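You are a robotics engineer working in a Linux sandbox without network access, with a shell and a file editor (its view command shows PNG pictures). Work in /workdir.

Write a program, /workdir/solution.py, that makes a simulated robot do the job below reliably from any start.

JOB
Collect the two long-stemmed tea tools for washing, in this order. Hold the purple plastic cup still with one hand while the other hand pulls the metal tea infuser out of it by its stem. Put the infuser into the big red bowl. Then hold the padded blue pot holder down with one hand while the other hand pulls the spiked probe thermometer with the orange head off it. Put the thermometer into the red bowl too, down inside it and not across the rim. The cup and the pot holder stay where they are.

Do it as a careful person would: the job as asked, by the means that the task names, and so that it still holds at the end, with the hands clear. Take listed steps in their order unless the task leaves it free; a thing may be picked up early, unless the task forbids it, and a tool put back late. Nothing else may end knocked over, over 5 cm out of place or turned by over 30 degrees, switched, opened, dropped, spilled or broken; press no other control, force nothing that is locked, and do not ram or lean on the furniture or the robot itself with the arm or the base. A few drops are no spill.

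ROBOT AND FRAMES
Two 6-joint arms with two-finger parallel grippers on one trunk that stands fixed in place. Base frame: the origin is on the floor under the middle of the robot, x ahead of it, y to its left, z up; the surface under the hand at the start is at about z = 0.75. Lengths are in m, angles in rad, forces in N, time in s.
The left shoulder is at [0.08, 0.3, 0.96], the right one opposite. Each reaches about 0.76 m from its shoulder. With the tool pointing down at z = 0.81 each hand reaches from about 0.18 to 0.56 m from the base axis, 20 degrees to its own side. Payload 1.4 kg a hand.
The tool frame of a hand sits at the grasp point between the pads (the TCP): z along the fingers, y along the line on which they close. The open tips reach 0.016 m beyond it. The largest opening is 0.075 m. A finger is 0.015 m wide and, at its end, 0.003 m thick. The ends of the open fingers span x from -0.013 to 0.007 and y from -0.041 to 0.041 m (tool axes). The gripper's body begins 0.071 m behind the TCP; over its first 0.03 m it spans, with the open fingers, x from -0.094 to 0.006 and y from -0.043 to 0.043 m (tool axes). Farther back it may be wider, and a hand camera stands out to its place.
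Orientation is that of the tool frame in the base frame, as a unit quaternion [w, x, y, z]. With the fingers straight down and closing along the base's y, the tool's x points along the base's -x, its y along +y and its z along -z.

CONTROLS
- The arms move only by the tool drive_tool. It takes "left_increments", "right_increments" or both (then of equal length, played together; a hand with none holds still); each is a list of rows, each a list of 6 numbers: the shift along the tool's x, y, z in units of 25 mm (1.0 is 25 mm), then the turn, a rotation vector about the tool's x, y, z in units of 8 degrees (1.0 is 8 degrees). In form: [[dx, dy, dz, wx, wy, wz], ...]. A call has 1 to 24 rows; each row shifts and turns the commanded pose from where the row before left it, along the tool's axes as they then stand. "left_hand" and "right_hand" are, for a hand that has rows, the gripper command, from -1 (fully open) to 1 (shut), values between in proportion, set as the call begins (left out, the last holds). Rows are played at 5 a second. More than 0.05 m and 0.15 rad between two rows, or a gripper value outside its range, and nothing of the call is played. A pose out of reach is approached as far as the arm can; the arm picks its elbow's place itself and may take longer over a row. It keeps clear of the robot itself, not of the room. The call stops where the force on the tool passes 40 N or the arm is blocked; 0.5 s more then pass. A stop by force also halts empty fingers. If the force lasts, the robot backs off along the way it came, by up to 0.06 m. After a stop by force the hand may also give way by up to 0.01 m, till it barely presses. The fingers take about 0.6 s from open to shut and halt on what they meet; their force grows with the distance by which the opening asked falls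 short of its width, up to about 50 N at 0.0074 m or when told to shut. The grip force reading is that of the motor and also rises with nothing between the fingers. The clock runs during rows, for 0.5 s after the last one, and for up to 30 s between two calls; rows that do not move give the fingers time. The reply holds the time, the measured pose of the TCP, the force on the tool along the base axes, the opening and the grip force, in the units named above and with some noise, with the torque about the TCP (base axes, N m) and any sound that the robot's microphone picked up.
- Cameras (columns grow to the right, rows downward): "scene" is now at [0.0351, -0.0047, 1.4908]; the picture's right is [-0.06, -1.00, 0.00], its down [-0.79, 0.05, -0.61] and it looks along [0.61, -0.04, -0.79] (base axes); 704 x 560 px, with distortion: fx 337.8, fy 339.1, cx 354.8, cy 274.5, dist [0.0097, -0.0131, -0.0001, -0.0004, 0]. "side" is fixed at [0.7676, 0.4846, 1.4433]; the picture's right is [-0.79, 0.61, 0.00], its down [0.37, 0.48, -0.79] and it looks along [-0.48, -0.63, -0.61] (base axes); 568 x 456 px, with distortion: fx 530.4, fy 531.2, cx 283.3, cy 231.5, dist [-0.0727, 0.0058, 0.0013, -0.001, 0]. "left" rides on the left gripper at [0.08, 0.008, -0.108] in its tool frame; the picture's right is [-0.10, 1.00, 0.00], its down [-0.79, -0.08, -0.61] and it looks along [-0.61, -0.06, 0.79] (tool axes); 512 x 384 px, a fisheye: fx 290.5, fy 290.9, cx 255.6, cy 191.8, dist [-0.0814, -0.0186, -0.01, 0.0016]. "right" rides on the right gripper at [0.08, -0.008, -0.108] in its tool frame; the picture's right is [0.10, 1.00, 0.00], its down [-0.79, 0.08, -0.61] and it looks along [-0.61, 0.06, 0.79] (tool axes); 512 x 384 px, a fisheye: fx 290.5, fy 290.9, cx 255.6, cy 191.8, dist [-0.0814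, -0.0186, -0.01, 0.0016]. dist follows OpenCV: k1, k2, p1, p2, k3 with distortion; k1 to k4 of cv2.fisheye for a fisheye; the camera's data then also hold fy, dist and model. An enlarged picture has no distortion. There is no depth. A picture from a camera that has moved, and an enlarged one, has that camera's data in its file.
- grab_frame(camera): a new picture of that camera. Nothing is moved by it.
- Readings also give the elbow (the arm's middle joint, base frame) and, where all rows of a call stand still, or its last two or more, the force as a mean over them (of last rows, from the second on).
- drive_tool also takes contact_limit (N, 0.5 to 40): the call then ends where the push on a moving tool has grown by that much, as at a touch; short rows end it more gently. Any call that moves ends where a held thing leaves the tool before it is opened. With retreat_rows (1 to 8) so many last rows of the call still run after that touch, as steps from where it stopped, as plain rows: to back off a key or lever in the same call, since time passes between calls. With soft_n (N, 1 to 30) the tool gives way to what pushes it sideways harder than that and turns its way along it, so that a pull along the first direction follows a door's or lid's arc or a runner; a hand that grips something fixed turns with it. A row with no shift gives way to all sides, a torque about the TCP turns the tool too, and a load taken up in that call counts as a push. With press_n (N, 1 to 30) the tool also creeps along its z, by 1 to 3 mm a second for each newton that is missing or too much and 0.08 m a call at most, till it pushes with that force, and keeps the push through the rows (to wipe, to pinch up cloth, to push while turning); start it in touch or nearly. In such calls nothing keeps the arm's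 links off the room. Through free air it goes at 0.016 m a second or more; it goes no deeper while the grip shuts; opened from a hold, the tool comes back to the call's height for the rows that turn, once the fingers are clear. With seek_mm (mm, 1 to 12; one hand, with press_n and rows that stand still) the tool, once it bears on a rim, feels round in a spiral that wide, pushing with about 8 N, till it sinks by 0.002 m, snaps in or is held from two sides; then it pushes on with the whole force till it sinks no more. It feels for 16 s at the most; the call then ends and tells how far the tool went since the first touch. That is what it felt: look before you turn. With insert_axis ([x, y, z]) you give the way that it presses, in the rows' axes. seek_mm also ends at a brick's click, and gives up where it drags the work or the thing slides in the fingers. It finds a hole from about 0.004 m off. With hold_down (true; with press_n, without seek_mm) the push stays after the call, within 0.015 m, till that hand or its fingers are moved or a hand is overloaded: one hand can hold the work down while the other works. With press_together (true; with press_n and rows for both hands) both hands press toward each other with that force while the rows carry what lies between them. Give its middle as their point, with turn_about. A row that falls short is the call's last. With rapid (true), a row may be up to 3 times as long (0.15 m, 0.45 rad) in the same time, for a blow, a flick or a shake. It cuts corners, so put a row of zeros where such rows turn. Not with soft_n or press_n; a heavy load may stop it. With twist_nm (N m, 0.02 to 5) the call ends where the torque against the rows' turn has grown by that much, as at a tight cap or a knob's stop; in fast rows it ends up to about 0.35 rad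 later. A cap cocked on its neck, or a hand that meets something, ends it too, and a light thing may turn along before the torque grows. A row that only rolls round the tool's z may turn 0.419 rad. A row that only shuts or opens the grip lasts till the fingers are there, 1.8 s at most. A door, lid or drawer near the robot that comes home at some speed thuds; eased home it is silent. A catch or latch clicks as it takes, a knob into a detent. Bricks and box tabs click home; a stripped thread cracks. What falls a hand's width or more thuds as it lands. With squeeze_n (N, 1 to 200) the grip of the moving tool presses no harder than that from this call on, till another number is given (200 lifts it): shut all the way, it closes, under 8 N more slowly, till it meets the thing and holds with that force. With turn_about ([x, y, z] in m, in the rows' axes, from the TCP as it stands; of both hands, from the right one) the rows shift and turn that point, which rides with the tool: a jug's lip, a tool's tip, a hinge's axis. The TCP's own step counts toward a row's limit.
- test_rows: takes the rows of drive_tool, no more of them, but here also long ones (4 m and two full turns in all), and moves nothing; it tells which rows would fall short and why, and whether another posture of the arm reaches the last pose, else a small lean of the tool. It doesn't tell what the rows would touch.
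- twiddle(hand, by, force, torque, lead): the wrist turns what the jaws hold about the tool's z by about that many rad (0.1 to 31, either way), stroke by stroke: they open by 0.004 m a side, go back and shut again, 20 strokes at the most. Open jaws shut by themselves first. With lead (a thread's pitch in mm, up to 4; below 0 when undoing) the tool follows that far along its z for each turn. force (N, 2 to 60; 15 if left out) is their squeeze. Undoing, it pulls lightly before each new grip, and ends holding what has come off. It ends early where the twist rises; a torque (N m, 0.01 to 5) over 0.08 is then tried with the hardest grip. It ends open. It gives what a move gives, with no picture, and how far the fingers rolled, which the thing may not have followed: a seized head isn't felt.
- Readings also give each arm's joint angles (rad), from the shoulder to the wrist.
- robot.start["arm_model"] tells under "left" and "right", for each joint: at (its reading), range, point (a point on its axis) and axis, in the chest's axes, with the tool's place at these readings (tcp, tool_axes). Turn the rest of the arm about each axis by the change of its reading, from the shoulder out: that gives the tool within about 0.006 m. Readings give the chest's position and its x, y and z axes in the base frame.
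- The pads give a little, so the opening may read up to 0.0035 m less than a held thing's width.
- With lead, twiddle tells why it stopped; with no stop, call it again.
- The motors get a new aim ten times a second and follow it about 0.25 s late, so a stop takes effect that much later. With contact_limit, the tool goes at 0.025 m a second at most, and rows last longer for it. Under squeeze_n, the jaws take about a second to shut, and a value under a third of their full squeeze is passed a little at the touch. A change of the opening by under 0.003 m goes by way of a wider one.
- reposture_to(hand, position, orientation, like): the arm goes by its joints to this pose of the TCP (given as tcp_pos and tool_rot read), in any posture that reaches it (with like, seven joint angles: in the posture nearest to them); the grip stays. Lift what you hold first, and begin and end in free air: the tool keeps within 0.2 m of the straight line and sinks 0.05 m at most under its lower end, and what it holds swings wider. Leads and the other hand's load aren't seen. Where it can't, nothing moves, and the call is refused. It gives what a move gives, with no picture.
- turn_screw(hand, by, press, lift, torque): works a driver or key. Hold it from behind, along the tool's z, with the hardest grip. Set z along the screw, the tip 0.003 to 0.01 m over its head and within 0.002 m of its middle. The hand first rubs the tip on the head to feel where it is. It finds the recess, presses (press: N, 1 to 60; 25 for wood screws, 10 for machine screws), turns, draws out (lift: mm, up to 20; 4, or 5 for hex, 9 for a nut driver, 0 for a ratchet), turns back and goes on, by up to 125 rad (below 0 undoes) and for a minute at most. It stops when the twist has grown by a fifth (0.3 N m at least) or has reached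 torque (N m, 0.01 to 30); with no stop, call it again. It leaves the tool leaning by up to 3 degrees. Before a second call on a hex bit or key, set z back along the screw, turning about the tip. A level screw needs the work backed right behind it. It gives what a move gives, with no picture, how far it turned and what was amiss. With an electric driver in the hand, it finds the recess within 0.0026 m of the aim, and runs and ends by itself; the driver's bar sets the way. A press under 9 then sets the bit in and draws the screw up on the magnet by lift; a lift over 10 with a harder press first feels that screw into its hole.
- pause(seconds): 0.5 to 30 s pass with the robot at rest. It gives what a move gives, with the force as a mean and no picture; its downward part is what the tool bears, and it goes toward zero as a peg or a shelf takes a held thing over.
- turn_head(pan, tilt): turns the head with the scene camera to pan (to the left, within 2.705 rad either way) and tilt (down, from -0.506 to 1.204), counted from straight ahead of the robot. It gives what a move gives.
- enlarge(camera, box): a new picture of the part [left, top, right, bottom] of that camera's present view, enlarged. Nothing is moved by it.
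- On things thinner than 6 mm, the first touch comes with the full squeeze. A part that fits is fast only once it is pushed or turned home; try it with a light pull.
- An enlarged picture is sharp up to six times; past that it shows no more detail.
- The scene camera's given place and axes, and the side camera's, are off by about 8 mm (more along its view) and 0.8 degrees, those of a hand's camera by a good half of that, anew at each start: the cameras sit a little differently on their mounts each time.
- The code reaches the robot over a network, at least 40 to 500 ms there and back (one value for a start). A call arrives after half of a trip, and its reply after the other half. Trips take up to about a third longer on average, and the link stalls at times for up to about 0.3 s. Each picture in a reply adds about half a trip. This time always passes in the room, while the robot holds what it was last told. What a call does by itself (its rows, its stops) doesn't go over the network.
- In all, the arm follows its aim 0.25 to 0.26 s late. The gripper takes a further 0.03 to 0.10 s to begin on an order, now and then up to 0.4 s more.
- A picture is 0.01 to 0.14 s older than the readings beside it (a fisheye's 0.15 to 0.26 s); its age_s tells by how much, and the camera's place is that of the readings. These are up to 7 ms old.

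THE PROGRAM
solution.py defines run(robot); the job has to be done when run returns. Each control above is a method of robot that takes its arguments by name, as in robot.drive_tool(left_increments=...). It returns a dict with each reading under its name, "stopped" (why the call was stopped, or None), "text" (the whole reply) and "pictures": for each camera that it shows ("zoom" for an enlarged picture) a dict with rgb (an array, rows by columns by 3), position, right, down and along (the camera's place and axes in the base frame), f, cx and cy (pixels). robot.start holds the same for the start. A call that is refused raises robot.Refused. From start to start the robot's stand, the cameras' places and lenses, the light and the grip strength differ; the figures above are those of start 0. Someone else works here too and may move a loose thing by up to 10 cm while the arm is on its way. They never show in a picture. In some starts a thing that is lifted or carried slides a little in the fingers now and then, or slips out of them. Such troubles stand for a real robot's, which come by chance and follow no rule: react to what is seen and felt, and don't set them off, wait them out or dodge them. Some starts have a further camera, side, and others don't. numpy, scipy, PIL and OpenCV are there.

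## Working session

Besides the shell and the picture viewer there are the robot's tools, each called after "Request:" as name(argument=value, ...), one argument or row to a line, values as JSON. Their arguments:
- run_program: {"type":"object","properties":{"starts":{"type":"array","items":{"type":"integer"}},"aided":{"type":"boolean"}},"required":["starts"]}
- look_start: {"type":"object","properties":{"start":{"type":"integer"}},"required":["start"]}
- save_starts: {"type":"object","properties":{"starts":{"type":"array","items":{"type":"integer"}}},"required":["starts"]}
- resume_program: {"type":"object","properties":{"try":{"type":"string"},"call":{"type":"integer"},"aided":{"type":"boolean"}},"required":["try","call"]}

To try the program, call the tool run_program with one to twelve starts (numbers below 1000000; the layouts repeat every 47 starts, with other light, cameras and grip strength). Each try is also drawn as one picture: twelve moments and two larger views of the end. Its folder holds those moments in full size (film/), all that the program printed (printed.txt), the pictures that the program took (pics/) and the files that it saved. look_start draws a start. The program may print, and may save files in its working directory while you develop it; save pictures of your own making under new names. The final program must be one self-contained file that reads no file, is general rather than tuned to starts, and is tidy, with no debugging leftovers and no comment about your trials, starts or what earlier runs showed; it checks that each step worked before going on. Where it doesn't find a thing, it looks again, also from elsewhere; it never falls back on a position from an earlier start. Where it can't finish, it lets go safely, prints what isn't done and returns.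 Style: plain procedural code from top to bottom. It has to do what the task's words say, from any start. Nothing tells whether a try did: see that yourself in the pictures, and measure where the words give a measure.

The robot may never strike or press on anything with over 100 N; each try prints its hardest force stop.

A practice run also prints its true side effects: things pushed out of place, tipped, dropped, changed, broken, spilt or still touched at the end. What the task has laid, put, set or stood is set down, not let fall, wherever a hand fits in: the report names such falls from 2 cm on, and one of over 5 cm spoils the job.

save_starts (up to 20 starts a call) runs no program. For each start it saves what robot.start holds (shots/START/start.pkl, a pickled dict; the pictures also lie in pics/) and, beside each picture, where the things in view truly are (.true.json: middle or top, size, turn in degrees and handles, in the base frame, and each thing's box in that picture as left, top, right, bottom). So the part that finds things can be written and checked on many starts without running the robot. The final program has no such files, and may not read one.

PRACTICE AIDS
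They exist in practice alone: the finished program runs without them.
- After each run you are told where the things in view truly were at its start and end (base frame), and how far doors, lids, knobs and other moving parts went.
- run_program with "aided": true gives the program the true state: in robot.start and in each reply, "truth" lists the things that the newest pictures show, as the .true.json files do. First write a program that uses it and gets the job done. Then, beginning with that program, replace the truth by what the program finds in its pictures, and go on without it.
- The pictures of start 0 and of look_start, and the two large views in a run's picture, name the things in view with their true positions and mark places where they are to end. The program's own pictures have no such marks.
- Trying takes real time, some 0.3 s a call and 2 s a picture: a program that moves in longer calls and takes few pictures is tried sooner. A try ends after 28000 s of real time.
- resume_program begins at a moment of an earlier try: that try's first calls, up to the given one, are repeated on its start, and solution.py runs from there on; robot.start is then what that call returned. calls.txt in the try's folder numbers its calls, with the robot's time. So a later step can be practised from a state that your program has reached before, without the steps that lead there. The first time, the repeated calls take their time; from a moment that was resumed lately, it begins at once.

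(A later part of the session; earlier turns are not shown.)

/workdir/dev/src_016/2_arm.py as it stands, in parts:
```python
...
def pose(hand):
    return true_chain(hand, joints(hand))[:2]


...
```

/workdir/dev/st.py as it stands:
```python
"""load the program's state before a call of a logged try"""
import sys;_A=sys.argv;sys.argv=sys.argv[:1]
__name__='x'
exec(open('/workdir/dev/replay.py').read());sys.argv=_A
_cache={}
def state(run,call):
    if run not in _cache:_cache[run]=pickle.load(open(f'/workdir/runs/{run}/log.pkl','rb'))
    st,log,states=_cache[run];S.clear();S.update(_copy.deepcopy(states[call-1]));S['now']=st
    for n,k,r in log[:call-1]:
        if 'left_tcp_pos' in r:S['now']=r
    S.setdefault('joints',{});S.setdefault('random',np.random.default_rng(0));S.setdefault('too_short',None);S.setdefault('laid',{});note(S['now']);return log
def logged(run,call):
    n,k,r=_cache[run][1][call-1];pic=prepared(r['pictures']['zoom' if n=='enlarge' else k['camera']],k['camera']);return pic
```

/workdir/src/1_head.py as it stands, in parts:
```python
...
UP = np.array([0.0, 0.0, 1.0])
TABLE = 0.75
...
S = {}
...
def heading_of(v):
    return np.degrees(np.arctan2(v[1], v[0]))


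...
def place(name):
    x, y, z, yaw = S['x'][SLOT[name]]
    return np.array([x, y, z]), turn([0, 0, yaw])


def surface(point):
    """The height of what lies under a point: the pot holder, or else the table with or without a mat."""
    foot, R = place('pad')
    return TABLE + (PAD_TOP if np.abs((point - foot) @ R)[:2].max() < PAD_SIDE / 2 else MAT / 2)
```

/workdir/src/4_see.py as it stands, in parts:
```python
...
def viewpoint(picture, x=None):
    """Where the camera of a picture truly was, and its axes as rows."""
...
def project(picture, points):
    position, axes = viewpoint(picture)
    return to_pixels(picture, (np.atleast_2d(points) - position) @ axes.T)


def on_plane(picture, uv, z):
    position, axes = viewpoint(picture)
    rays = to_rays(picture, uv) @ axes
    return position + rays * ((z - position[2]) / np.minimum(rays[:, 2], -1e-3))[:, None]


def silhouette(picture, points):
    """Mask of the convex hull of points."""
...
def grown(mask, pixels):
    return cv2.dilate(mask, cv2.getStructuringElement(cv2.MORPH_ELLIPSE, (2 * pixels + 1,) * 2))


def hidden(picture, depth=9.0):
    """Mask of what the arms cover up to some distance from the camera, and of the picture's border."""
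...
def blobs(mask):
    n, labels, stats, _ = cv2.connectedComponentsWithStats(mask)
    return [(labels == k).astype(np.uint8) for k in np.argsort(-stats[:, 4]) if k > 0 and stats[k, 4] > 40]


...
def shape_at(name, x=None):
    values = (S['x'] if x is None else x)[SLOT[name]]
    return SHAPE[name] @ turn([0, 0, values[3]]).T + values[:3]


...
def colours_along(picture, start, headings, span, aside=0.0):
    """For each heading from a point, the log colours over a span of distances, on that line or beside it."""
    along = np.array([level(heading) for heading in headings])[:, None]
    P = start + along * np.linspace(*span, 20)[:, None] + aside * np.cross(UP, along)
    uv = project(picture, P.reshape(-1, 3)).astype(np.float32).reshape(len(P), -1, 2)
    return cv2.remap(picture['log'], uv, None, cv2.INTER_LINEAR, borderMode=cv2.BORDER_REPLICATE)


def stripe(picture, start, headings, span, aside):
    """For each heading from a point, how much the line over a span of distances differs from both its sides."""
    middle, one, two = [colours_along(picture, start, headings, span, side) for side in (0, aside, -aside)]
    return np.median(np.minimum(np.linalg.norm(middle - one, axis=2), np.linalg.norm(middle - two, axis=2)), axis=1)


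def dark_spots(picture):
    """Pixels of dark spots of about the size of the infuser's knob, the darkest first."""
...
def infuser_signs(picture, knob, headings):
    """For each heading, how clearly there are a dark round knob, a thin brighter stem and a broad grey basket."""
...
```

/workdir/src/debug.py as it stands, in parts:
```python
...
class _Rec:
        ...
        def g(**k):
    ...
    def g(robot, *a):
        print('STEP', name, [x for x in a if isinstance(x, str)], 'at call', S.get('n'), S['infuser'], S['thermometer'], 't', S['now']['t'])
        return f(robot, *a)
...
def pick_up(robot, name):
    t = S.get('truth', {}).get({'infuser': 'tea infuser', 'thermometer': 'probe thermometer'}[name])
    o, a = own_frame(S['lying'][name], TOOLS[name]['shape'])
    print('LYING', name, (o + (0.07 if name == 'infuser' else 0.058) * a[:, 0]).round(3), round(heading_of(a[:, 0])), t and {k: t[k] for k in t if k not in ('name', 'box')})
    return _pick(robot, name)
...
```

```bash
cd /workdir && for s in 38 7 8; do echo "=== $s"; grep -E "SHUFFLE|LYING|spot_inf|Trouble|TRUTH|heard|grip |plan_pick|look_around" runs/018_start$s/printed.txt | sed "s/np.float[0-9]*//g; s/'opening.*'x'//; s/'size': [^]]*], //; s/'handles.*//" | cut -c1-190 | head -62; done
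```

```text
=== 38
   [26] grip left 0.064 True
   [30] grip right 0.005 True
SHUFFLE infuser [  0.478  -0.271 -31.422] 0.73
Trouble: shuffled
spot_infuser ((0.37645668), array([ 0.53527201, -0.29630813,  0.762     ]), np.int64(144))
LYING infuser [ 0.485 -0.26   0.767] -36 {'centre': [0.467, -0.256, 0.775], 'yaw': -132.0, 'tilt': 89, 'foot_top_z': [0.75, 0.799]}
plan_pick ((0.07026482585427002), 'right', ({: 0.085}, 0, (84.42628596992633), (7.3461922034989735)))
   [65] grip right 0.0045 True
SHUFFLE infuser [  0.384  -0.243 -79.583] 0.72
Trouble: shuffled
spot_infuser ((0.3386709), array([ 0.39541625, -0.28054617,  0.762     ]), np.int64(110))
LYING infuser [ 0.374 -0.222  0.767] -70 {'centre': [0.37, -0.212, 0.775], 'yaw': -172.0, 'tilt': 89, 'foot_top_z': [0.747, 0.802]}
plan_pick ((0.02940442245622754), 'right', ({: 0.085}, 0, (78.60588189564879), (5.231610246603609)))
   [91] grip right 0.0045 True
SHUFFLE infuser [  0.34   -0.156 -60.787] 1.16
   [106] ['heard: thud']
Trouble: shuffled
spot_infuser ((0.25740156), array([0.27533878, 0.32292812, 0.762     ]), np.int64(86))
LYING infuser [0.28  0.385 0.767] -94 {'centre': [0.222, -0.133, 0.02], 'yaw': -33.0, 'tilt': 89, 'foot_top_z': [-0.005, 0.045]}
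plan_pick ((0.10860470252292838), 'left', ({: 0.085}, 0, (89.74071781577524), (-4.098178001681285)))
   [117] grip left 0.0 False
Trouble: the infuser is not in the grip
spot_infuser ((0.27542531), array([0.27524165, 0.3216807 , 0.762     ]), np.int64(86))
LYING infuser [0.28  0.383 0.767] -94 {'centre': [0.222, -0.133, 0.02], 'yaw': -33.0, 'tilt': 89, 'foot_top_z': [-0.005, 0.045]}
plan_pick ((0.09810950153043452), 'left', ({: 0.085}, 0, (88.44415867461159), (-2.488404276321659)))
   [130] grip left 0.0 False
Trouble: the infuser is not in the grip
spot_infuser ((0.28165898), array([0.27550708, 0.32111811, 0.762     ]), np.int64(276))
LYING infuser [0.282 0.26  0.767] 96 {'centre': [0.222, -0.133, 0.02], 'yaw': -33.0, 'tilt': 89, 'foot_top_z': [-0.005, 0.045]}
plan_pick ((0.04749639854726498), 'left', ({: 0.085}, 0, (82.928547040423), (0.020409430154108378)))
   [143] grip left 0.0 False
Trouble: the infuser is not in the grip
spot_infuser ((0.26911092), array([0.27648301, 0.32084383, 0.762     ]), np.int64(274))
LYING infuser [0.281 0.259 0.767] 94 {'centre': [0.222, -0.133, 0.02], 'yaw': -33.0, 'tilt': 89, 'foot_top_z': [-0.005, 0.045]}
plan_pick ((0.04274690912717821), 'left', ({: 0.085}, 0, (81.62940626980419), (0.3553203234817194)))
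   [156] grip left 0.0 False
Trouble: the infuser is not in the grip
spot_infuser ((0.302001), array([0.50604546, 0.21075063, 0.762     ]), np.int64(258))
LYING infuser [0.493 0.15  0.767] 78 {'centre': [0.222, -0.133, 0.02], 'yaw': -33.0, 'tilt': 89, 'foot_top_z': [-0.005, 0.045]}
plan_pick ((1.320175266287627), 'left', ({: 0.085}, 180, (75.89908714904043), (20.327720535432896)))
   [169] TRUTH MOVED pot holder [0.481, 0.118, 0.757] [0.499, 0.107, 0.756]
Trouble: the left hand did not get where it was sent
LYING infuser [0.493 0.15  0.767] 78 {'centre': [0.222, -0.133, 0.02], 'yaw': -33.0, 'tilt': 89, 'foot_top_z': [-0.005, 0.045]}
plan_pick ((1.1244311740305464), 'left', ({: 0.105}, 0, (92.80209361107737), (-3.3948912131670252)))
   [186] TRUTH MOVED pot holder [0.503, 0.105, 0.757] [0.513, 0.1, 0.758]
   [186] grip left 0.0 False
Trouble: the infuser is not in the grip
spot_infuser ((0.31741652), array([0.47990664, 0.19100297, 0.772     ]), np.int64(354))
LYING infuser [0.541 0.185 0.777] 174 {'centre': [0.222, -0.133, 0.02], 'yaw': -33.0, 'tilt': 89, 'foot_top_z': [-0.005, 0.045]}
plan_pick ((0.3954444652677706), 'left', ({: 0.085}, 180, (73.82649863899796), (-2.654217689253942)))
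   [199] grip left 0.0 False
Trouble: the infuser is not in the grip
spot_infuser ((0.306019), array([0.4800224 , 0.19113833, 0.772     ]), np.int64(354))
LYING infuser [0.541 0.185 0.777] 174 {'centre': [0.222, -0.133, 0.02], 'yaw': -33.0, 'tilt': 89, 'foot_top_z': [-0.005, 0.045]}
plan_pick ((0.39132250558338133), 'left', ({: 0.085}, 180, (75.56595397098747), (-1.0703261374816957)))
   [212] grip left 0.0 False
Trouble: the infuser is not in the grip
spot_infuser ((0.30396342), array([0.48820531, 0.00595644, 0.762     ]), np.int64(102))
LYING infuser [0.475 0.066 0.767] -78 {'centre': [0.222, -0.133, 0.02], 'yaw': -33.0, 'tilt': 89, 'foot_top_z': [-0.005, 0.045]}
plan_pick ((0.3985432662901988), 'left', ({: 0.085}, 0, (51.60285384964788), (7.335950817738683)))
   [224] TRUTH MOVED pot holder [0.511, 0.1, 0.756] [0.515, 0.095, 0.756]
Trouble: the left hand did not get where it was sent
=== 7
STEP look_around [] at call 7 unknown out t 14.0
Trouble: the head is not to be seen
STEP look_around [] at call 21 unknown out t 34.9
Trouble: the head is not to be seen
   [54] grip left 0.0636 True
   [57] grip right 0.0048 True
SHUFFLE infuser [  0.568  -0.15  -96.393] 0.83
Trouble: shuffled
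spot_infuser ((0.38254595), array([0.42008239, 0.07624828, 0.762     ]), np.int64(6))
LYING infuser [0.482 0.083 0.767] -174 {'centre': [0.586, -0.138, 0.771], 'yaw': -15.0, 'tilt': 89, 'foot_top_z': [0.741, 0.8]}
plan_pick ((0.8096453628988665), 'left', ({: 0.085}, 180, (86.70742634316393), (-31.99946070788833)))
   [89] TRUTH MOVED pot holder [0.43, 0.169, 0.758] [0.433, 0.164, 0.757]
Trouble: the left hand did not get where it was sent
   [94] TRUTH MOVED pot holder [0.434, 0.161, 0.756] [0.429, 0.165, 0.757]
LYING infuser [0.482 0.083 0.767] -174 {'centre': [0.586, -0.138, 0.771], 'yaw': -15.0, 'tilt': 89, 'foot_top_z': [0.741, 0.8]}
plan_pick ((0.7471365300203617), 'left', ({: 0.085}, 180, (84.58075121001502), (-30.15384049507976)))
   [103] TRUTH MOVED pot holder [0.429, 0.165, 0.757] [0.433, 0.159, 0.756]
Trouble: the left hand did not get where it was sent
   [108] TRUTH MOVED pot holder [0.435, 0.157, 0.756] [0.43, 0.16, 0.756]
LYING infuser [0.482 0.083 0.767] -174 {'centre': [0.586, -0.138, 0.771], 'yaw': -15.0, 'tilt': 89, 'foot_top_z': [0.741, 0.8]}
plan_pick ((0.7646968200797333), 'left', ({: 0.085}, 180, (87.81833805026486), (-28.325747391729553)))
Trouble: the left hand did not get where it was sent
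LYING infuser [0.482 0.083 0.767] -174 {'centre': [0.586, -0.138, 0.771], 'yaw': -15.0, 'tilt': 89, 'foot_top_z': [0.741, 0.8]}
plan_pick ((0.7536605315930369), 'left', ({: 0.085}, 180, (85.76512810953126), (-29.14839632233281)))
Trouble: the left hand did not get where it was sent
   [136] TRUTH MOVED pot holder [0.435, 0.15, 0.756] [0.432, 0.153, 0.756]
LYING infuser [0.482 0.083 0.767] -174 {'centre': [0.586, -0.138, 0.771], 'yaw': -15.0, 'tilt': 89, 'foot_top_z': [0.741, 0.8]}
plan_pick ((0.7569755667790627), 'left', ({: 0.085}, 180, (86.64734438773067), (-28.9886713053462)))
   [145] TRUTH MOVED pot holder [0.432, 0.153, 0.756] [0.435, 0.148, 0.756]
Trouble: the left hand did not get where it was sent
   [150] TRUTH MOVED pot holder [0.436, 0.145, 0.756] [0.432, 0.15, 0.756]
LYING infuser [0.482 0.083 0.767] -174 {'centre': [0.586, -0.138, 0.771], 'yaw': -15.0, 'tilt': 89, 'foot_top_z': [0.741, 0.8]}
plan_pick ((0.7639793552553619), 'left', ({: 0.085}, 180, (85.03540073223488), (-28.28862762207136)))
   [159] TRUTH MOVED pot holder [0.432, 0.15, 0.756] [0.435, 0.146, 0.756]
Trouble: the left hand did not get where it was sent
   [164] TRUTH MOVED pot holder [0.436, 0.144, 0.756] [0.431, 0.149, 0.756]
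LYING infuser [0.482 0.083 0.767] -174 {'centre': [0.586, -0.138, 0.771], 'yaw': -15.0, 'tilt': 89, 'foot_top_z': [0.741, 0.8]}
plan_pick ((0.7296330239901265), 'left', ({: 0.085}, 180, (83.68164303400366), (-28.992479457307475)))
   [173] TRUTH MOVED pot holder [0.431, 0.149, 0.756] [0.434, 0.144, 0.756]
Trouble: the left hand did not get where it was sent
   [178] TRUTH MOVED pot holder [0.435, 0.142, 0.756] [0.429, 0.149, 0.756]
LYING infuser [0.482 0.083 0.767] -174 {'centre': [0.586, -0.138, 0.771], 'yaw': -15.0, 'tilt': 89, 'foot_top_z': [0.741, 0.8]}
plan_pick ((0.7026314287869884), 'left', ({: 0.085}, 180, (83.07226244358951), (-27.94976429569605)))
   [187] TRUTH MOVED pot holder [0.429, 0.149, 0.756] [0.432, 0.145, 0.756]
Trouble: the left hand did not get where it was sent
   [192] TRUTH MOVED pot holder [0.434, 0.142, 0.756] [0.429, 0.146, 0.756]
LYING infuser [0.482 0.083 0.767] -174 {'centre': [0.586, -0.138, 0.771], 'yaw': -15.0, 'tilt': 89, 'foot_top_z': [0.741, 0.8]}
plan_pick ((0.6733344503811938), 'left', ({: 0.085}, 180, (81.46707066136959), (-27.41761328720088)))
   [201] TRUTH MOVED pot holder [0.429, 0.146, 0.756] [0.432, 0.143, 0.756]
Trouble: the left hand did not get where it was sent
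   [206] TRUTH MOVED pot holder [0.434, 0.14, 0.756] [0.429, 0.145, 0.756]
LYING infuser [0.482 0.083 0.767] -174 {'centre': [0.586, -0.138, 0.771], 'yaw': -15.0, 'tilt': 89, 'foot_top_z': [0.741, 0.8]}
plan_pick ((0.6461546407352318), 'left', ({: 0.085}, 180, (83.05640728481106), (-25.891971305582683)))
Trouble: the left hand did not get where it was sent
   [220] TRUTH MOVED pot holder [0.432, 0.14, 0.756] [0.428, 0.144, 0.756]
LYING infuser [0.482 0.083 0.767] -174 {'centre': [0.586, -0.138, 0.771], 'yaw': -15.0, 'tilt': 89, 'foot_top_z': [0.741, 0.8]}
plan_pick ((0.6223978281467963), 'left', ({: 0.085}, 180, (82.27417924791847), (-24.809299926439994)))
   [229] TRUTH MOVED pot holder [0.428, 0.144, 0.756] [0.431, 0.14, 0.756]
Trouble: the left hand did not get where it was sent
=== 8
   [26] grip left 0.0643 True
   [29] grip right 0.0049 True
SHUFFLE infuser [  0.398  -0.23  -70.683] 1.21
Trouble: shuffled
spot_infuser ((0.41159075), array([ 0.42456387, -0.28041395,  0.762     ]), np.int64(116))
LYING infuser [ 0.397 -0.225  0.767] -64 {'centre': [0.396, -0.215, 0.775], 'yaw': -165.0, 'tilt': 89, 'foot_top_z': [0.747, 0.802]}
plan_pick ((0.06819500148590446), 'right', ({: 0.085}, 0, (83.54959306421985), (7.381178883709002)))
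   [62] grip right 0.0043 True
SHUFFLE infuser [ 0.559 -0.271 20.584] 1.17
Trouble: shuffled
spot_infuser ((0.45532608), array([ 0.60945529, -0.26647882,  0.762     ]), np.int64(198))
LYING infuser [ 0.551 -0.286  0.767] 18 {'centre': [0.538, -0.285, 0.775], 'yaw': -72.0, 'tilt': 89, 'foot_top_z': [0.747, 0.803]}
plan_pick ((0.024369007595734803), 'right', ({: 0.085}, 0, (74.43694706765791), (1.3415989298499897)))
   [89] grip right 0.0048 True
SHUFFLE infuser [ 0.489 -0.304 86.772] 0.61
Trouble: shuffled
spot_infuser ((0.34471267), array([0.37502124, 0.19397062, 0.762     ]), np.int64(262))
LYING infuser [0.366 0.133 0.767] 82 {'centre': [0.491, -0.326, 0.775], 'yaw': -4.0, 'tilt': 89, 'foot_top_z': [0.747, 0.803]}
plan_pick ((0.04334833986689761), 'right', ({: 0.085}, 0, (70.35442500640379), (-2.9279079070086786)))
   [114] TRUTH MOVED pot holder [0.48, 0.12, 0.76] [0.48, 0.12, 0.764]
   [117] TRUTH MOVED pot holder [0.48, 0.121, 0.77] [0.476, 0.129, 0.769]
   [117] grip right 0.0 False
Trouble: the infuser is not in the grip
   [118] TRUTH MOVED pot holder [0.476, 0.129, 0.769] [0.484, 0.131, 0.767]
   [119] TRUTH MOVED pot holder [0.484, 0.131, 0.767] [0.48, 0.125, 0.757]
spot_infuser ((0.33348674), array([ 0.50265525, -0.26648722,  0.762     ]), np.int64(268))
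LYING infuser [ 0.5   -0.328  0.767] 88 {'centre': [0.491, -0.326, 0.775], 'yaw': -4.0, 'tilt': 89, 'foot_top_z': [0.747, 0.803]}
plan_pick ((0.039091365182565625), 'right', ({: 0.085}, 0, (75.1726152366198), (-3.318880856954479)))
   [134] TRUTH MOVED popcorn bowl [0.503, -0.102, 0.805] [0.507, -0.101, 0.805]
   [134] grip right 0.0048 True
LYING thermometer [0.477 0.115 0.764] -93 {'centre': [0.472, 0.111, 0.77], 'yaw': -93.0, 'tilt': 1, 'foot_top_z': [0.759, 0.78]}
plan_pick ((0.039418812731162434), 'left', ({: 0.008}, 0, (84.99883618420746), (0.8303676527001417)))
   [167] grip left 0.0273 True
SHUFFLE thermometer [ 0.531  0.291 93.054] 0.81
Trouble: shuffled
LYING thermometer [0.536 0.226 0.76 ] -87 {'centre': [0.527, 0.341, 0.762], 'yaw': 93.0, 'tilt': 0, 'foot_top_z': [0.754, 0.77]}
plan_pick ((0.06280577413477906), 'left', ({: 0.008}, 0, (83.9706055038738), (0.3321608825109178)))
   [202] grip left 0.0273 True
SHUFFLE thermometer [ 0.34   0.256 34.21 ] 0.7
Trouble: shuffled
LYING thermometer [0.289 0.221 0.761] -146 {'centre': [0.285, 0.222, 0.757], 'yaw': -148.0, 'tilt': 5, 'foot_top_z': [0.741, 0.772]}
plan_pick ((0.4055123446593478), 'left', ({: 0.008}, 180, (84.01669881466734), (-0.14703517967241253)))
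   [227] grip left 0.0274 True
SHUFFLE thermometer [ 0.456  0.293 78.65 ] 0.51
Trouble: shuffled
STEP look_around [] at call 243 bowl unknown t 549.3
LYING thermometer [0.466 0.335 0.76 ] 76 {'centre': [0.462, 0.335, 0.762], 'yaw': 79.0, 'tilt': 0, 'foot_top_z': [0.754, 0.77]}
plan_pick ((0.03035765776666163), 'left', ({: 0.008}, 0, (83.60158956720488), (-0.4471957466496186)))
   [257] grip left 0.0274 True
```

```bash
cd /workdir && cat > dev/h2.py <<'E'
exec(open('/workdir/dev/st.py').read())
run='018_start7';log=state(run,8);ims=[]
for c,(n,k,r) in enumerate(log[:42],1):
    if n not in('enlarge','grab_frame') or c<7:continue
    state(run,c+1);pic=logged(run,c);g=pic['log'];taken=hidden(pic)|silhouette(pic,shape_at('bowl'))
    print(c,n,k['camera'],S['found'])
    ims.append(cv2.resize(np.hstack([pic['rgb'],np.dstack([pic['colours']['red']*255,taken*120,pic['colours']['blue']*255])]),(1408,563)))
    for blob in blobs(pic['colours']['red']):
        P=on_plane(pic,cv2.convexHull(cv2.findNonZero(blob))[:,0],0.77)[:,:2].astype(np.float32)
        centre,sides,angle=cv2.minAreaRect(P);A=cv2.contourArea(P)
        H=[angle+90*(sides[0]<sides[1])+back+off for back in(0,180) for off in range(-8,9)]
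        sc=stripe(pic,np.r_[centre,0.77],H,(0.045,0.13),0.006).max();m=blob>0
        if A<0.01 and centre[0]<1:print('   ',np.round(centre,3),round(A*1e4,1),np.round(sides,3),np.median((g[...,0]-g[...,1])[m]),np.median((g[...,2]-g[...,1])[m]),sc,(grown(blob,3)&taken).sum()/blob.sum())
Image.fromarray(np.vstack(ims[:2])).save('/workdir/dev/m.png')
E
python3 dev/h2.py; head -30 runs/018_start7/printed.txt | cut -c1-200
```

```text
7 enlarge scene {'cup', 'pad', 'bowl'}
    [0.423 0.22 ] 13.4 [0.073 0.025] 0.75278234 -0.27802444 0.12531388 0.0
9 grab_frame left {'cup', 'pad', 'bowl'}
12 grab_frame right {'cup', 'pad', 'bowl'}
15 grab_frame scene {'cup', 'pad', 'bowl'}
17 grab_frame scene {'cup', 'pad', 'bowl'}
    [0.423 0.244] 2.2 [0.028 0.012] 0.72781587 -0.2605307 0.0675849 0.0
19 grab_frame scene {'cup', 'pad', 'bowl'}
    [0.419 0.218] 3.2 [0.043 0.009] 0.6939368 -0.15573597 0.52618384 0.0
20 enlarge scene {'cup', 'pad', 'bowl'}
    [0.419 0.218] 13.3 [0.073 0.026] 0.7482257 -0.2807238 0.14965414 0.0
21 enlarge scene {'cup', 'pad', 'bowl'}
    [0.42  0.217] 15.0 [0.074 0.027] 0.72320247 -0.24760437 0.14940616 0.0
23 grab_frame left {'cup', 'pad', 'bowl'}
26 grab_frame right {'cup', 'pad', 'bowl'}
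29 grab_frame scene {'cup', 'pad', 'bowl'}
31 grab_frame scene {'cup', 'pad', 'bowl'}
    [0.422 0.24 ] 3.3 [0.032 0.014] 0.7194555 -0.25305724 0.05171917 0.0
33 grab_frame scene {'cup', 'pad', 'bowl'}
    [0.419 0.214] 3.2 [0.012 0.034] 0.6986916 -0.16826463 0.5098679 0.0
34 enlarge scene {'cup', 'pad', 'bowl'}
    [0.42  0.218] 13.4 [0.073 0.025] 0.7338431 -0.26673675 0.14512148 0.0
35 enlarge scene {'cup', 'pad', 'bowl', 'head'}
    [0.426 0.217] 17.3 [0.025 0.073] 0.7209139 -0.25599003 1.4487839 0.0
36 enlarge scene {'cup', 'pad', 'bowl', 'head'}
    [0.421 0.217] 14.0 [0.073 0.026] 0.79355145 -0.30646086 0.15313298 0.0
39 grab_frame right {'cup', 'pad', 'bowl', 'head'}
    [0.427 0.201] 9.9 [0.046 0.028] 0.8311429 -0.33127594 0.67209744 0.0
    [0.428 0.253] 2.3 [0.017 0.019] 0.76449513 -0.51158834 0.17721638 0.0
42 grab_frame left {'cup', 'pad', 'bowl', 'head'}
STEP clear_hands [] at call 2 unknown out t 2.6
STEP find_tool ['infuser'] at call 6 unknown out t 14.0
   [7] scene dtcp  {} [] 0 
   [7] scene dtcp  {'cup': [-4, -13, 1], 'bowl': [-16, -3, 0], 'pad': [41, -7, 0]} [(20, {'cup': 0.4, 'bowl': 0.6, 'pad': 0.3})] 1 
STEP look_around [] at call 7 unknown out t 14.0
   [9] left dtcp [0.0, 3.0, -4.0] {'cup': [-7, -3, 1], 'bowl': [-4, -2, -1], 'pad': [-5, -3, 0]} [(13, {'cup': 0.5, 'bowl': 0.4, 'pad': 0.1})] 1 
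   [9] left dtcp [-0.0, -0.0, 0.0] {} [] 0 
   [12] right dtcp [-1.0, -0.0, 2.0] {'cup': [0, 1, 0], 'bowl': [0, 0, 0], 'pad': [1, 0, -1]} [(26, {'cup': 0.5, 'bowl': 0.5, 'pad': 0.4})] 1 
   [12] right dtcp [0.0, 0.0, -0.0] {} [] 0 
   [15] scene dtcp  {'cup': [0, 0, 0], 'bowl': [0, 0, 0], 'pad': [0, 1, 0]} [(14, {'cup': 0.3, 'bowl': 0.8, 'pad': 0.4})] 1 
   [15] scene dtcp  {} [] 0 
   [17] scene dtcp  {'cup': [0, 0, 0], 'bowl': [0, 0, 0], 'pad': [0, 0, 0]} [(14, {'cup': 0.4, 'bowl': 0.6, 'pad': 0.2})] 1 
   [17] scene dtcp  {} [] 0 
Trouble: the head is not to be seen
STEP clear_hands [] at call 19 unknown out t 34.9
   [20] scene dtcp  {'cup': [0, 0, 0], 'bowl': [0, 0, 0], 'pad': [0, 0, 0]} [(18, {'cup': 0.5, 'bowl': 0.6, 'pad': 0.2})] 1 
STEP find_tool ['infuser'] at call 20 unknown out t 34.9
   [21] scene dtcp  {'cup': [0, 0, 0], 'bowl': [0, 0, 0], 'pad': [0, 0, 0]} [(16, {'cup': 0.3, 'bowl': 0.7, 'pad': 0.2})] 1 
STEP look_around [] at call 21 unknown out t 34.9
   [23] left dtcp [0.0, 0.0, -0.0] {'cup': [0, 0, 0], 'bowl': [0, 0, 0], 'pad': [0, 0, 0]} [(9, {'cup': 0.4, 'bowl': 0.4, 'pad': 0.1})] 1 
   [23] left dtcp [-0.0, -0.0, -0.0] {} [] 0 
   [26] right dtcp [-0.0, 0.0, 1.0] {'cup': [0, 0, 0], 'bowl': [0, 0, 0], 'pad': [1, 0, -1]} [(27, {'cup': 0.7, 'bowl': 0.5, 'pad': 0.4})] 1 
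   [26] right dtcp [0.0, 0.0, -0.0] {} [] 0 
   [29] scene dtcp  {'cup': [0, 0, 0], 'bowl': [0, 0, 0], 'pad': [0, 0, 0]} [(13, {'cup': 0.4, 'bowl': 0.4, 'pad': 0.4})] 1 
   [29] scene dtcp  {} [] 0 
   [31] scene dtcp  {'cup': [0, 0, 0], 'bowl': [0, 0, 0], 'pad': [0, 0, 0]} [(14, {'cup': 0.3, 'bowl': 0.5, 'pad': 0.3})] 1 
   [31] scene dtcp  {} [] 0 
Trouble: the head is not to be seen
STEP clear_hands [] at call 33 unknown out t 57.0
   [34] scene dtcp  {'cup': [0, 0, 0], 'bowl': [0, 0, 0], 'pad': [0, 0, 0]} [(18, {'cup': 0.5, 'bowl': 0.7, 'pad': 0.3})] 1 
```

View /workdir/dev/m.png

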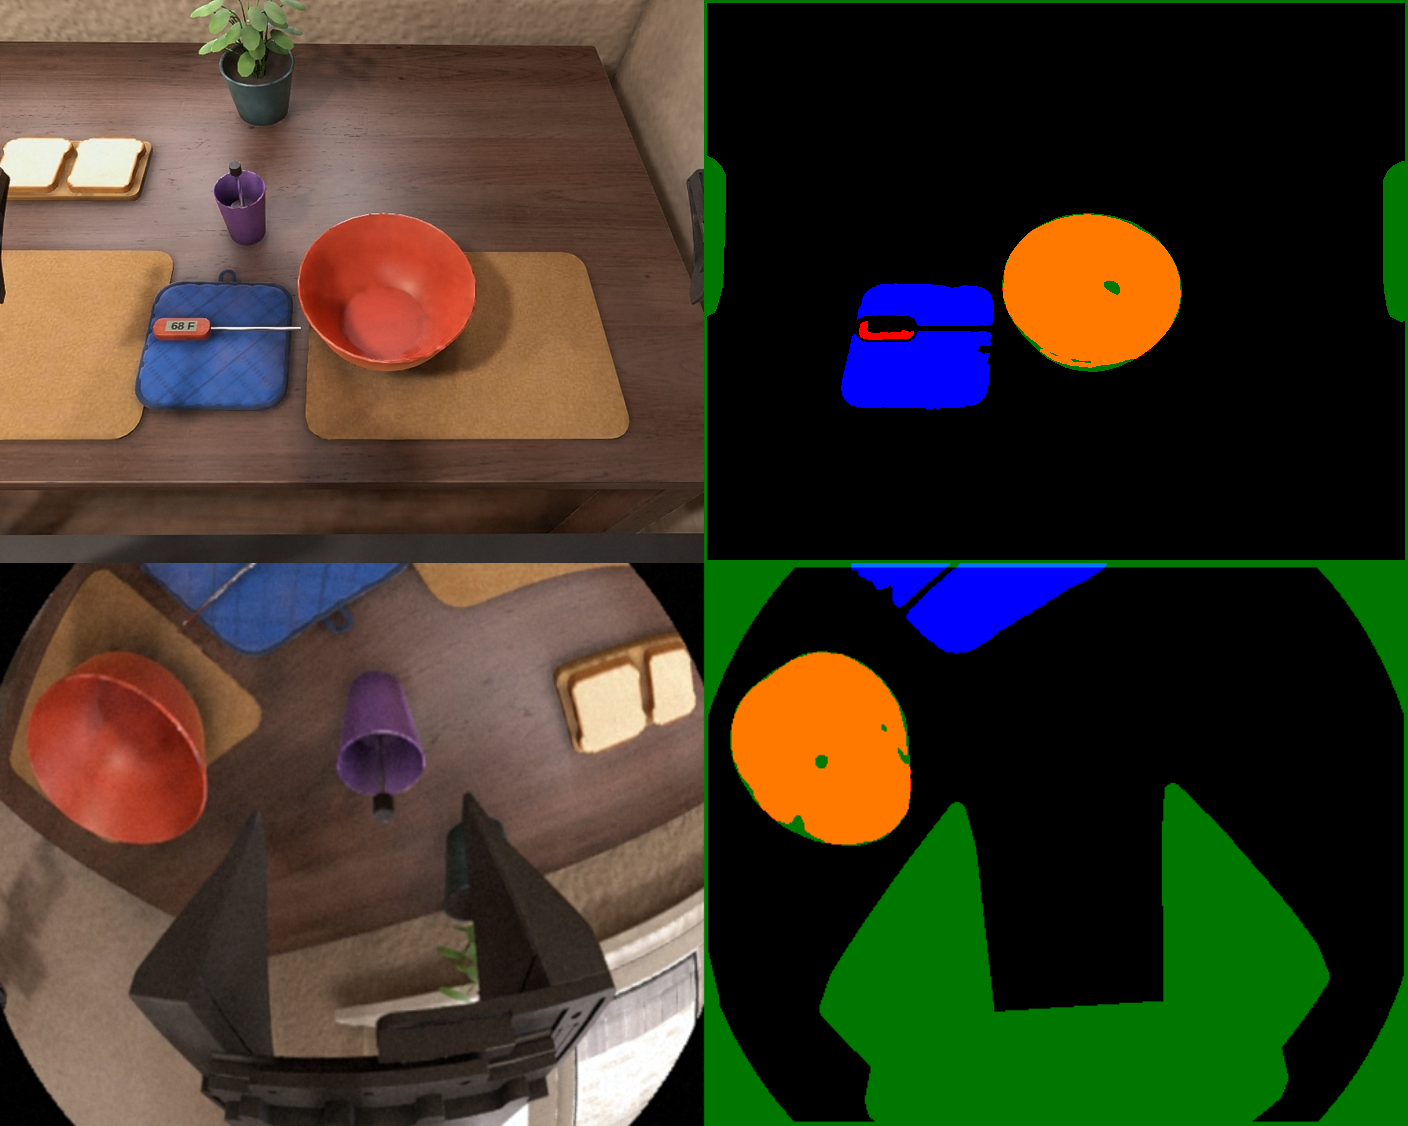

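```bash
cd /workdir && cat > dev/cases.py <<'E'
"""pictures taken while a tool lay somewhere, with the truth"""
exec(open('/workdir/dev/st.py').read())
def cases(runs,hands=False):
    for run in runs:
        log=state(run,8);states=_cache[run][2];last={}
        for c,(n,k,r) in enumerate(log,1):
            for t in r.get('truth') or []:
                if 'centre' in t:last[t['name']]=t
            if n not in('enlarge','grab_frame') or c<7 or c not in states:continue
            if k['camera']!='scene' and not hands:continue
            yield run,c,n,k['camera'],dict(last),states[c-1]
if __name__=='x' and sys.argv[0].endswith('cases.py'):
    ims=[];seen=set()
    for run,c,n,cam,T,st in cases(sys.argv[1:],True):
        for name,tn in(('infuser','tea infuser'),('thermometer','probe thermometer')):
            t=T.get(tn)
            if not t or st[name]!='unknown' or not 0.74<t['centre'][2]<0.782 or st['load']:continue
            key=(run,name,cam,round(t['centre'][0],1),round(t['centre'][1],1))
            state(run,c+1);pic=logged(run,c);uv=project(pic,np.array(t['centre']))[0].astype(int)
            if key in seen or not(0<uv[0]<pic['rgb'].shape[1] and 0<uv[1]<pic['rgb'].shape[0]) or hidden(pic)[uv[1],uv[0]]:continue
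            seen.add(key);r=85;o=cv2.copyMakeBorder(pic['rgb'],r,r,r,r,0)[uv[1]:uv[1]+2*r,uv[0]:uv[0]+2*r];o=cv2.resize(o,(340,340),interpolation=cv2.INTER_CUBIC)
            cv2.putText(o,'%s:%d %s'%(run,c,cam),(3,14),0,0.5,(255,255,0),1);ims.append(o)
    ims+=[ims[0]*0]*(-len(ims)%5)
    Image.fromarray(np.vstack([np.hstack(ims[i:i+5]) for i in range(0,len(ims),5)])).save('/workdir/dev/m.png')
E
python3 dev/cases.py 018_start38 018_start7 018_start8 016_start31 016_start34 016_start33
```

```text
(no output)
```

View /workdir/dev/m.png

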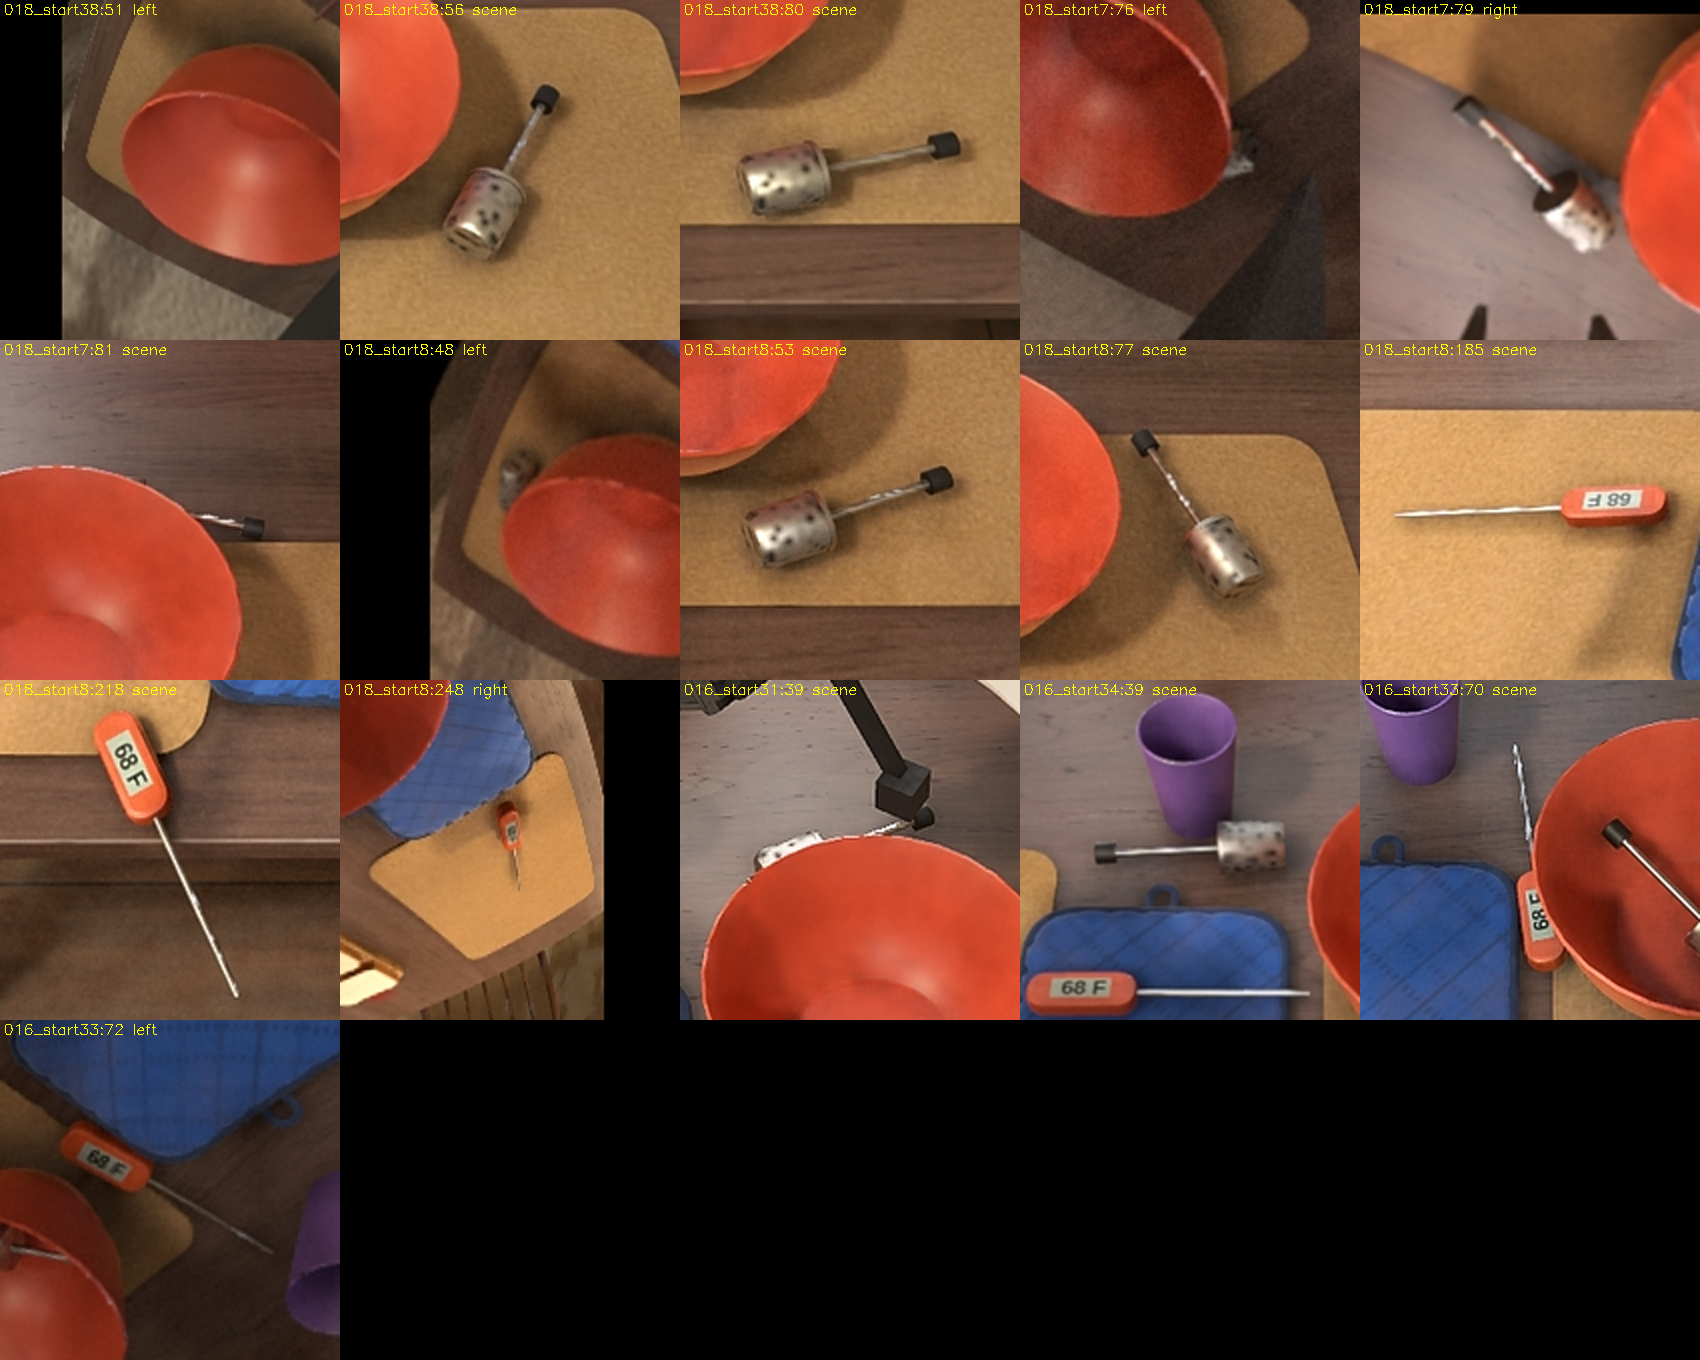

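```bash
cd /workdir && cat > dev/i3.py <<'E'
exec(open('/workdir/dev/cases.py').read())
import os
H=np.arange(0,360,2)
def feats(pic,knob,dots):
    f=infuser_signs(pic,knob,H)
    pic2=dict(pic,log=np.dstack([dots]*3))
    d=np.median(colours_along(pic2,knob+0.012*UP,H,(0.098,0.118))[...,0],axis=1)
    black=colours_along(pic, knob, [0], (0, 0)).max(2).mean()
    bk=colours_along(pic, knob + 0.012 * UP, H, (0.092, 0.124)).max(2)
    return np.vstack([f,d,np.full(len(H),np.median(pic['log'].max(2))-black),np.percentile(bk,75,axis=1)-black])
rows=[]
runs=['018_start38','018_start7','018_start8','016_start31','016_start34','016_start33','016_start32']+[os.path.basename(d) for d in sorted(glob.glob('/workdir/runs/015_*'))]
done={}
for run,c,n,cam,T,st in cases(runs,True):
    t=T.get('tea infuser')
    if not t or st.get('load') or st['infuser'] in('left','right'):continue
    state(run,c+1);S.setdefault('laid',{})
    if cam!='scene' and abs(pose(cam)[0][2]-1.0)>0.03:continue
    key=(run,cam,n,round(t['centre'][0],2),round(t['centre'][1],2));done[key]=done.get(key,0)+1
    if done[key]>2:continue
    pic=logged(run,c);scale=pic['f']/np.linalg.norm(viewpoint(pic)[0]-place('pad')[0])
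    dots=np.sqrt(np.maximum(0,cv2.cornerMinEigenVal(pic['log'].max(2),int(0.024*scale)|1,3)))*scale*0.02
    for uv in dark_spots(pic)[:60]:
        knob = on_plane(pic, uv, surface(on_plane(pic, uv, TABLE + 0.012)[0]) + 0.01)[0]
        if 0.25 < knob[0] < 0.85 and abs(knob[1]) < 0.55:
            F=feats(pic,knob,dots);c0=np.array(t['centre']);d=c0-knob
            true=abs(np.linalg.norm(d[:2])-0.063)<0.014 and t['tilt']>80 and 0.76<c0[2]<0.782 and abs(np.sin(np.radians(heading_of(d)-t['yaw']-90)))<0.25
            k=F[[1,2,3]].min(0).argmax() if not true else np.where(np.cos(np.radians(H-heading_of(d)))>0.97,F[2],-1).argmax()
            rows.append((true,run,c,cam,knob[:2].round(3),H[k],F[:,k],F))
pickle.dump(rows,open('/workdir/dev/i3.pkl','wb'))
print('ring stem-black s1 s2 grey dots dark basket-black')
for r in rows:
    if r[0]:print(r[1:6],r[6].round(2))
print(len(rows))
E
timeout 570 python3 dev/i3.py | sed 's/np.int64//; s/array//'
```

```text
ring stem-black s1 s2 grey dots dark basket-black
('018_start38', 56, 'scene', ([ 0.418, -0.218]), (308)) [-0.1   0.03  0.28  0.06 -0.26  0.16  0.    0.38]
('018_start38', 57, 'scene', ([ 0.419, -0.217]), (308)) [-0.1   0.05  0.26  0.05 -0.27  0.15  0.03  0.4 ]
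('018_start38', 80, 'scene', ([ 0.395, -0.281]), (110)) [0.79 0.78 0.42 0.34 0.59 0.91 0.77 0.97]
('018_start38', 80, 'scene', ([ 0.353, -0.153]), (288)) [0.31 0.59 0.48 0.29 0.32 1.76 0.46 0.67]
('018_start38', 81, 'scene', ([ 0.395, -0.281]), (110)) [0.78 0.77 0.41 0.34 0.59 0.9  0.76 0.96]
('018_start38', 81, 'scene', ([ 0.353, -0.153]), (288)) [0.3  0.58 0.48 0.28 0.31 1.75 0.46 0.67]
('018_start7', 79, 'right', ([ 0.571, -0.201]), (74)) [0.57 1.4  0.78 0.46 0.84 0.83 0.97 1.45]
('018_start7', 81, 'scene', ([ 0.572, -0.198]), (66)) [ 0.47  1.38  0.43  0.53 -0.59  0.24  1.04  1.58]
('018_start7', 82, 'scene', ([ 0.572, -0.198]), (66)) [ 0.46  1.39  0.45  0.53 -0.61  0.24  1.04  1.59]
('018_start8', 53, 'scene', ([ 0.426, -0.281]), (116)) [0.78 0.69 0.43 0.39 0.62 1.04 0.76 0.9 ]
('018_start8', 53, 'scene', ([ 0.37 , -0.162]), (294)) [0.42 0.56 0.49 0.32 0.35 2.42 0.62 0.76]
('018_start8', 54, 'scene', ([ 0.425, -0.28 ]), (116)) [0.84 0.75 0.48 0.41 0.57 0.98 0.8  0.89]
('018_start8', 54, 'scene', ([ 0.37 , -0.162]), (294)) [0.42 0.57 0.47 0.3  0.34 2.38 0.63 0.78]
('018_start8', 77, 'scene', ([ 0.609, -0.266]), (200)) [0.44 0.85 0.53 0.53 0.76 0.87 0.6  0.98]
('018_start8', 77, 'scene', ([ 0.485, -0.292]), (6)) [-0.03  0.42  0.56  0.21 -0.28  1.23  0.17  0.47]
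('018_start8', 78, 'scene', ([ 0.609, -0.266]), (198)) [0.46 0.89 0.6  0.91 0.78 0.86 0.6  1.23]
('018_start8', 78, 'scene', ([ 0.485, -0.292]), (6)) [-0.03  0.42  0.56  0.18 -0.26  1.23  0.18  0.48]
('018_start8', 105, 'scene', ([ 0.51 , -0.266]), (260)) [0.61 1.03 0.32 0.31 0.43 1.14 0.78 0.95]
('018_start8', 106, 'scene', ([ 0.504, -0.265]), (268)) [0.62 1.02 0.41 0.33 0.51 0.94 0.76 0.99]
('016_start31', 41, 'scene', ([ 0.655, -0.093]), (110)) [0.83 1.58 0.34 0.78 1.04 0.82 1.09 1.79]
('016_start34', 39, 'scene', ([0.607, 0.167]), (278)) [0.61 1.17 1.08 0.93 1.   0.85 0.86 1.2 ]
('016_start34', 39, 'scene', ([0.618, 0.024]), (92)) [-0.11  0.62  0.31  0.22  0.71  0.46  0.28  0.35]
('016_start34', 41, 'scene', ([0.608, 0.167]), (278)) [0.52 1.17 0.91 1.02 1.02 0.84 0.74 1.18]
('016_start34', 41, 'scene', ([0.597, 0.04 ]), (74)) [0.07 0.58 0.6  0.06 0.73 0.25 0.55 0.8 ]
('016_start34', 41, 'scene', ([0.625, 0.027]), (98)) [-0.12  0.6   0.41  0.31  0.95  0.56  0.19  0.61]
2481
```

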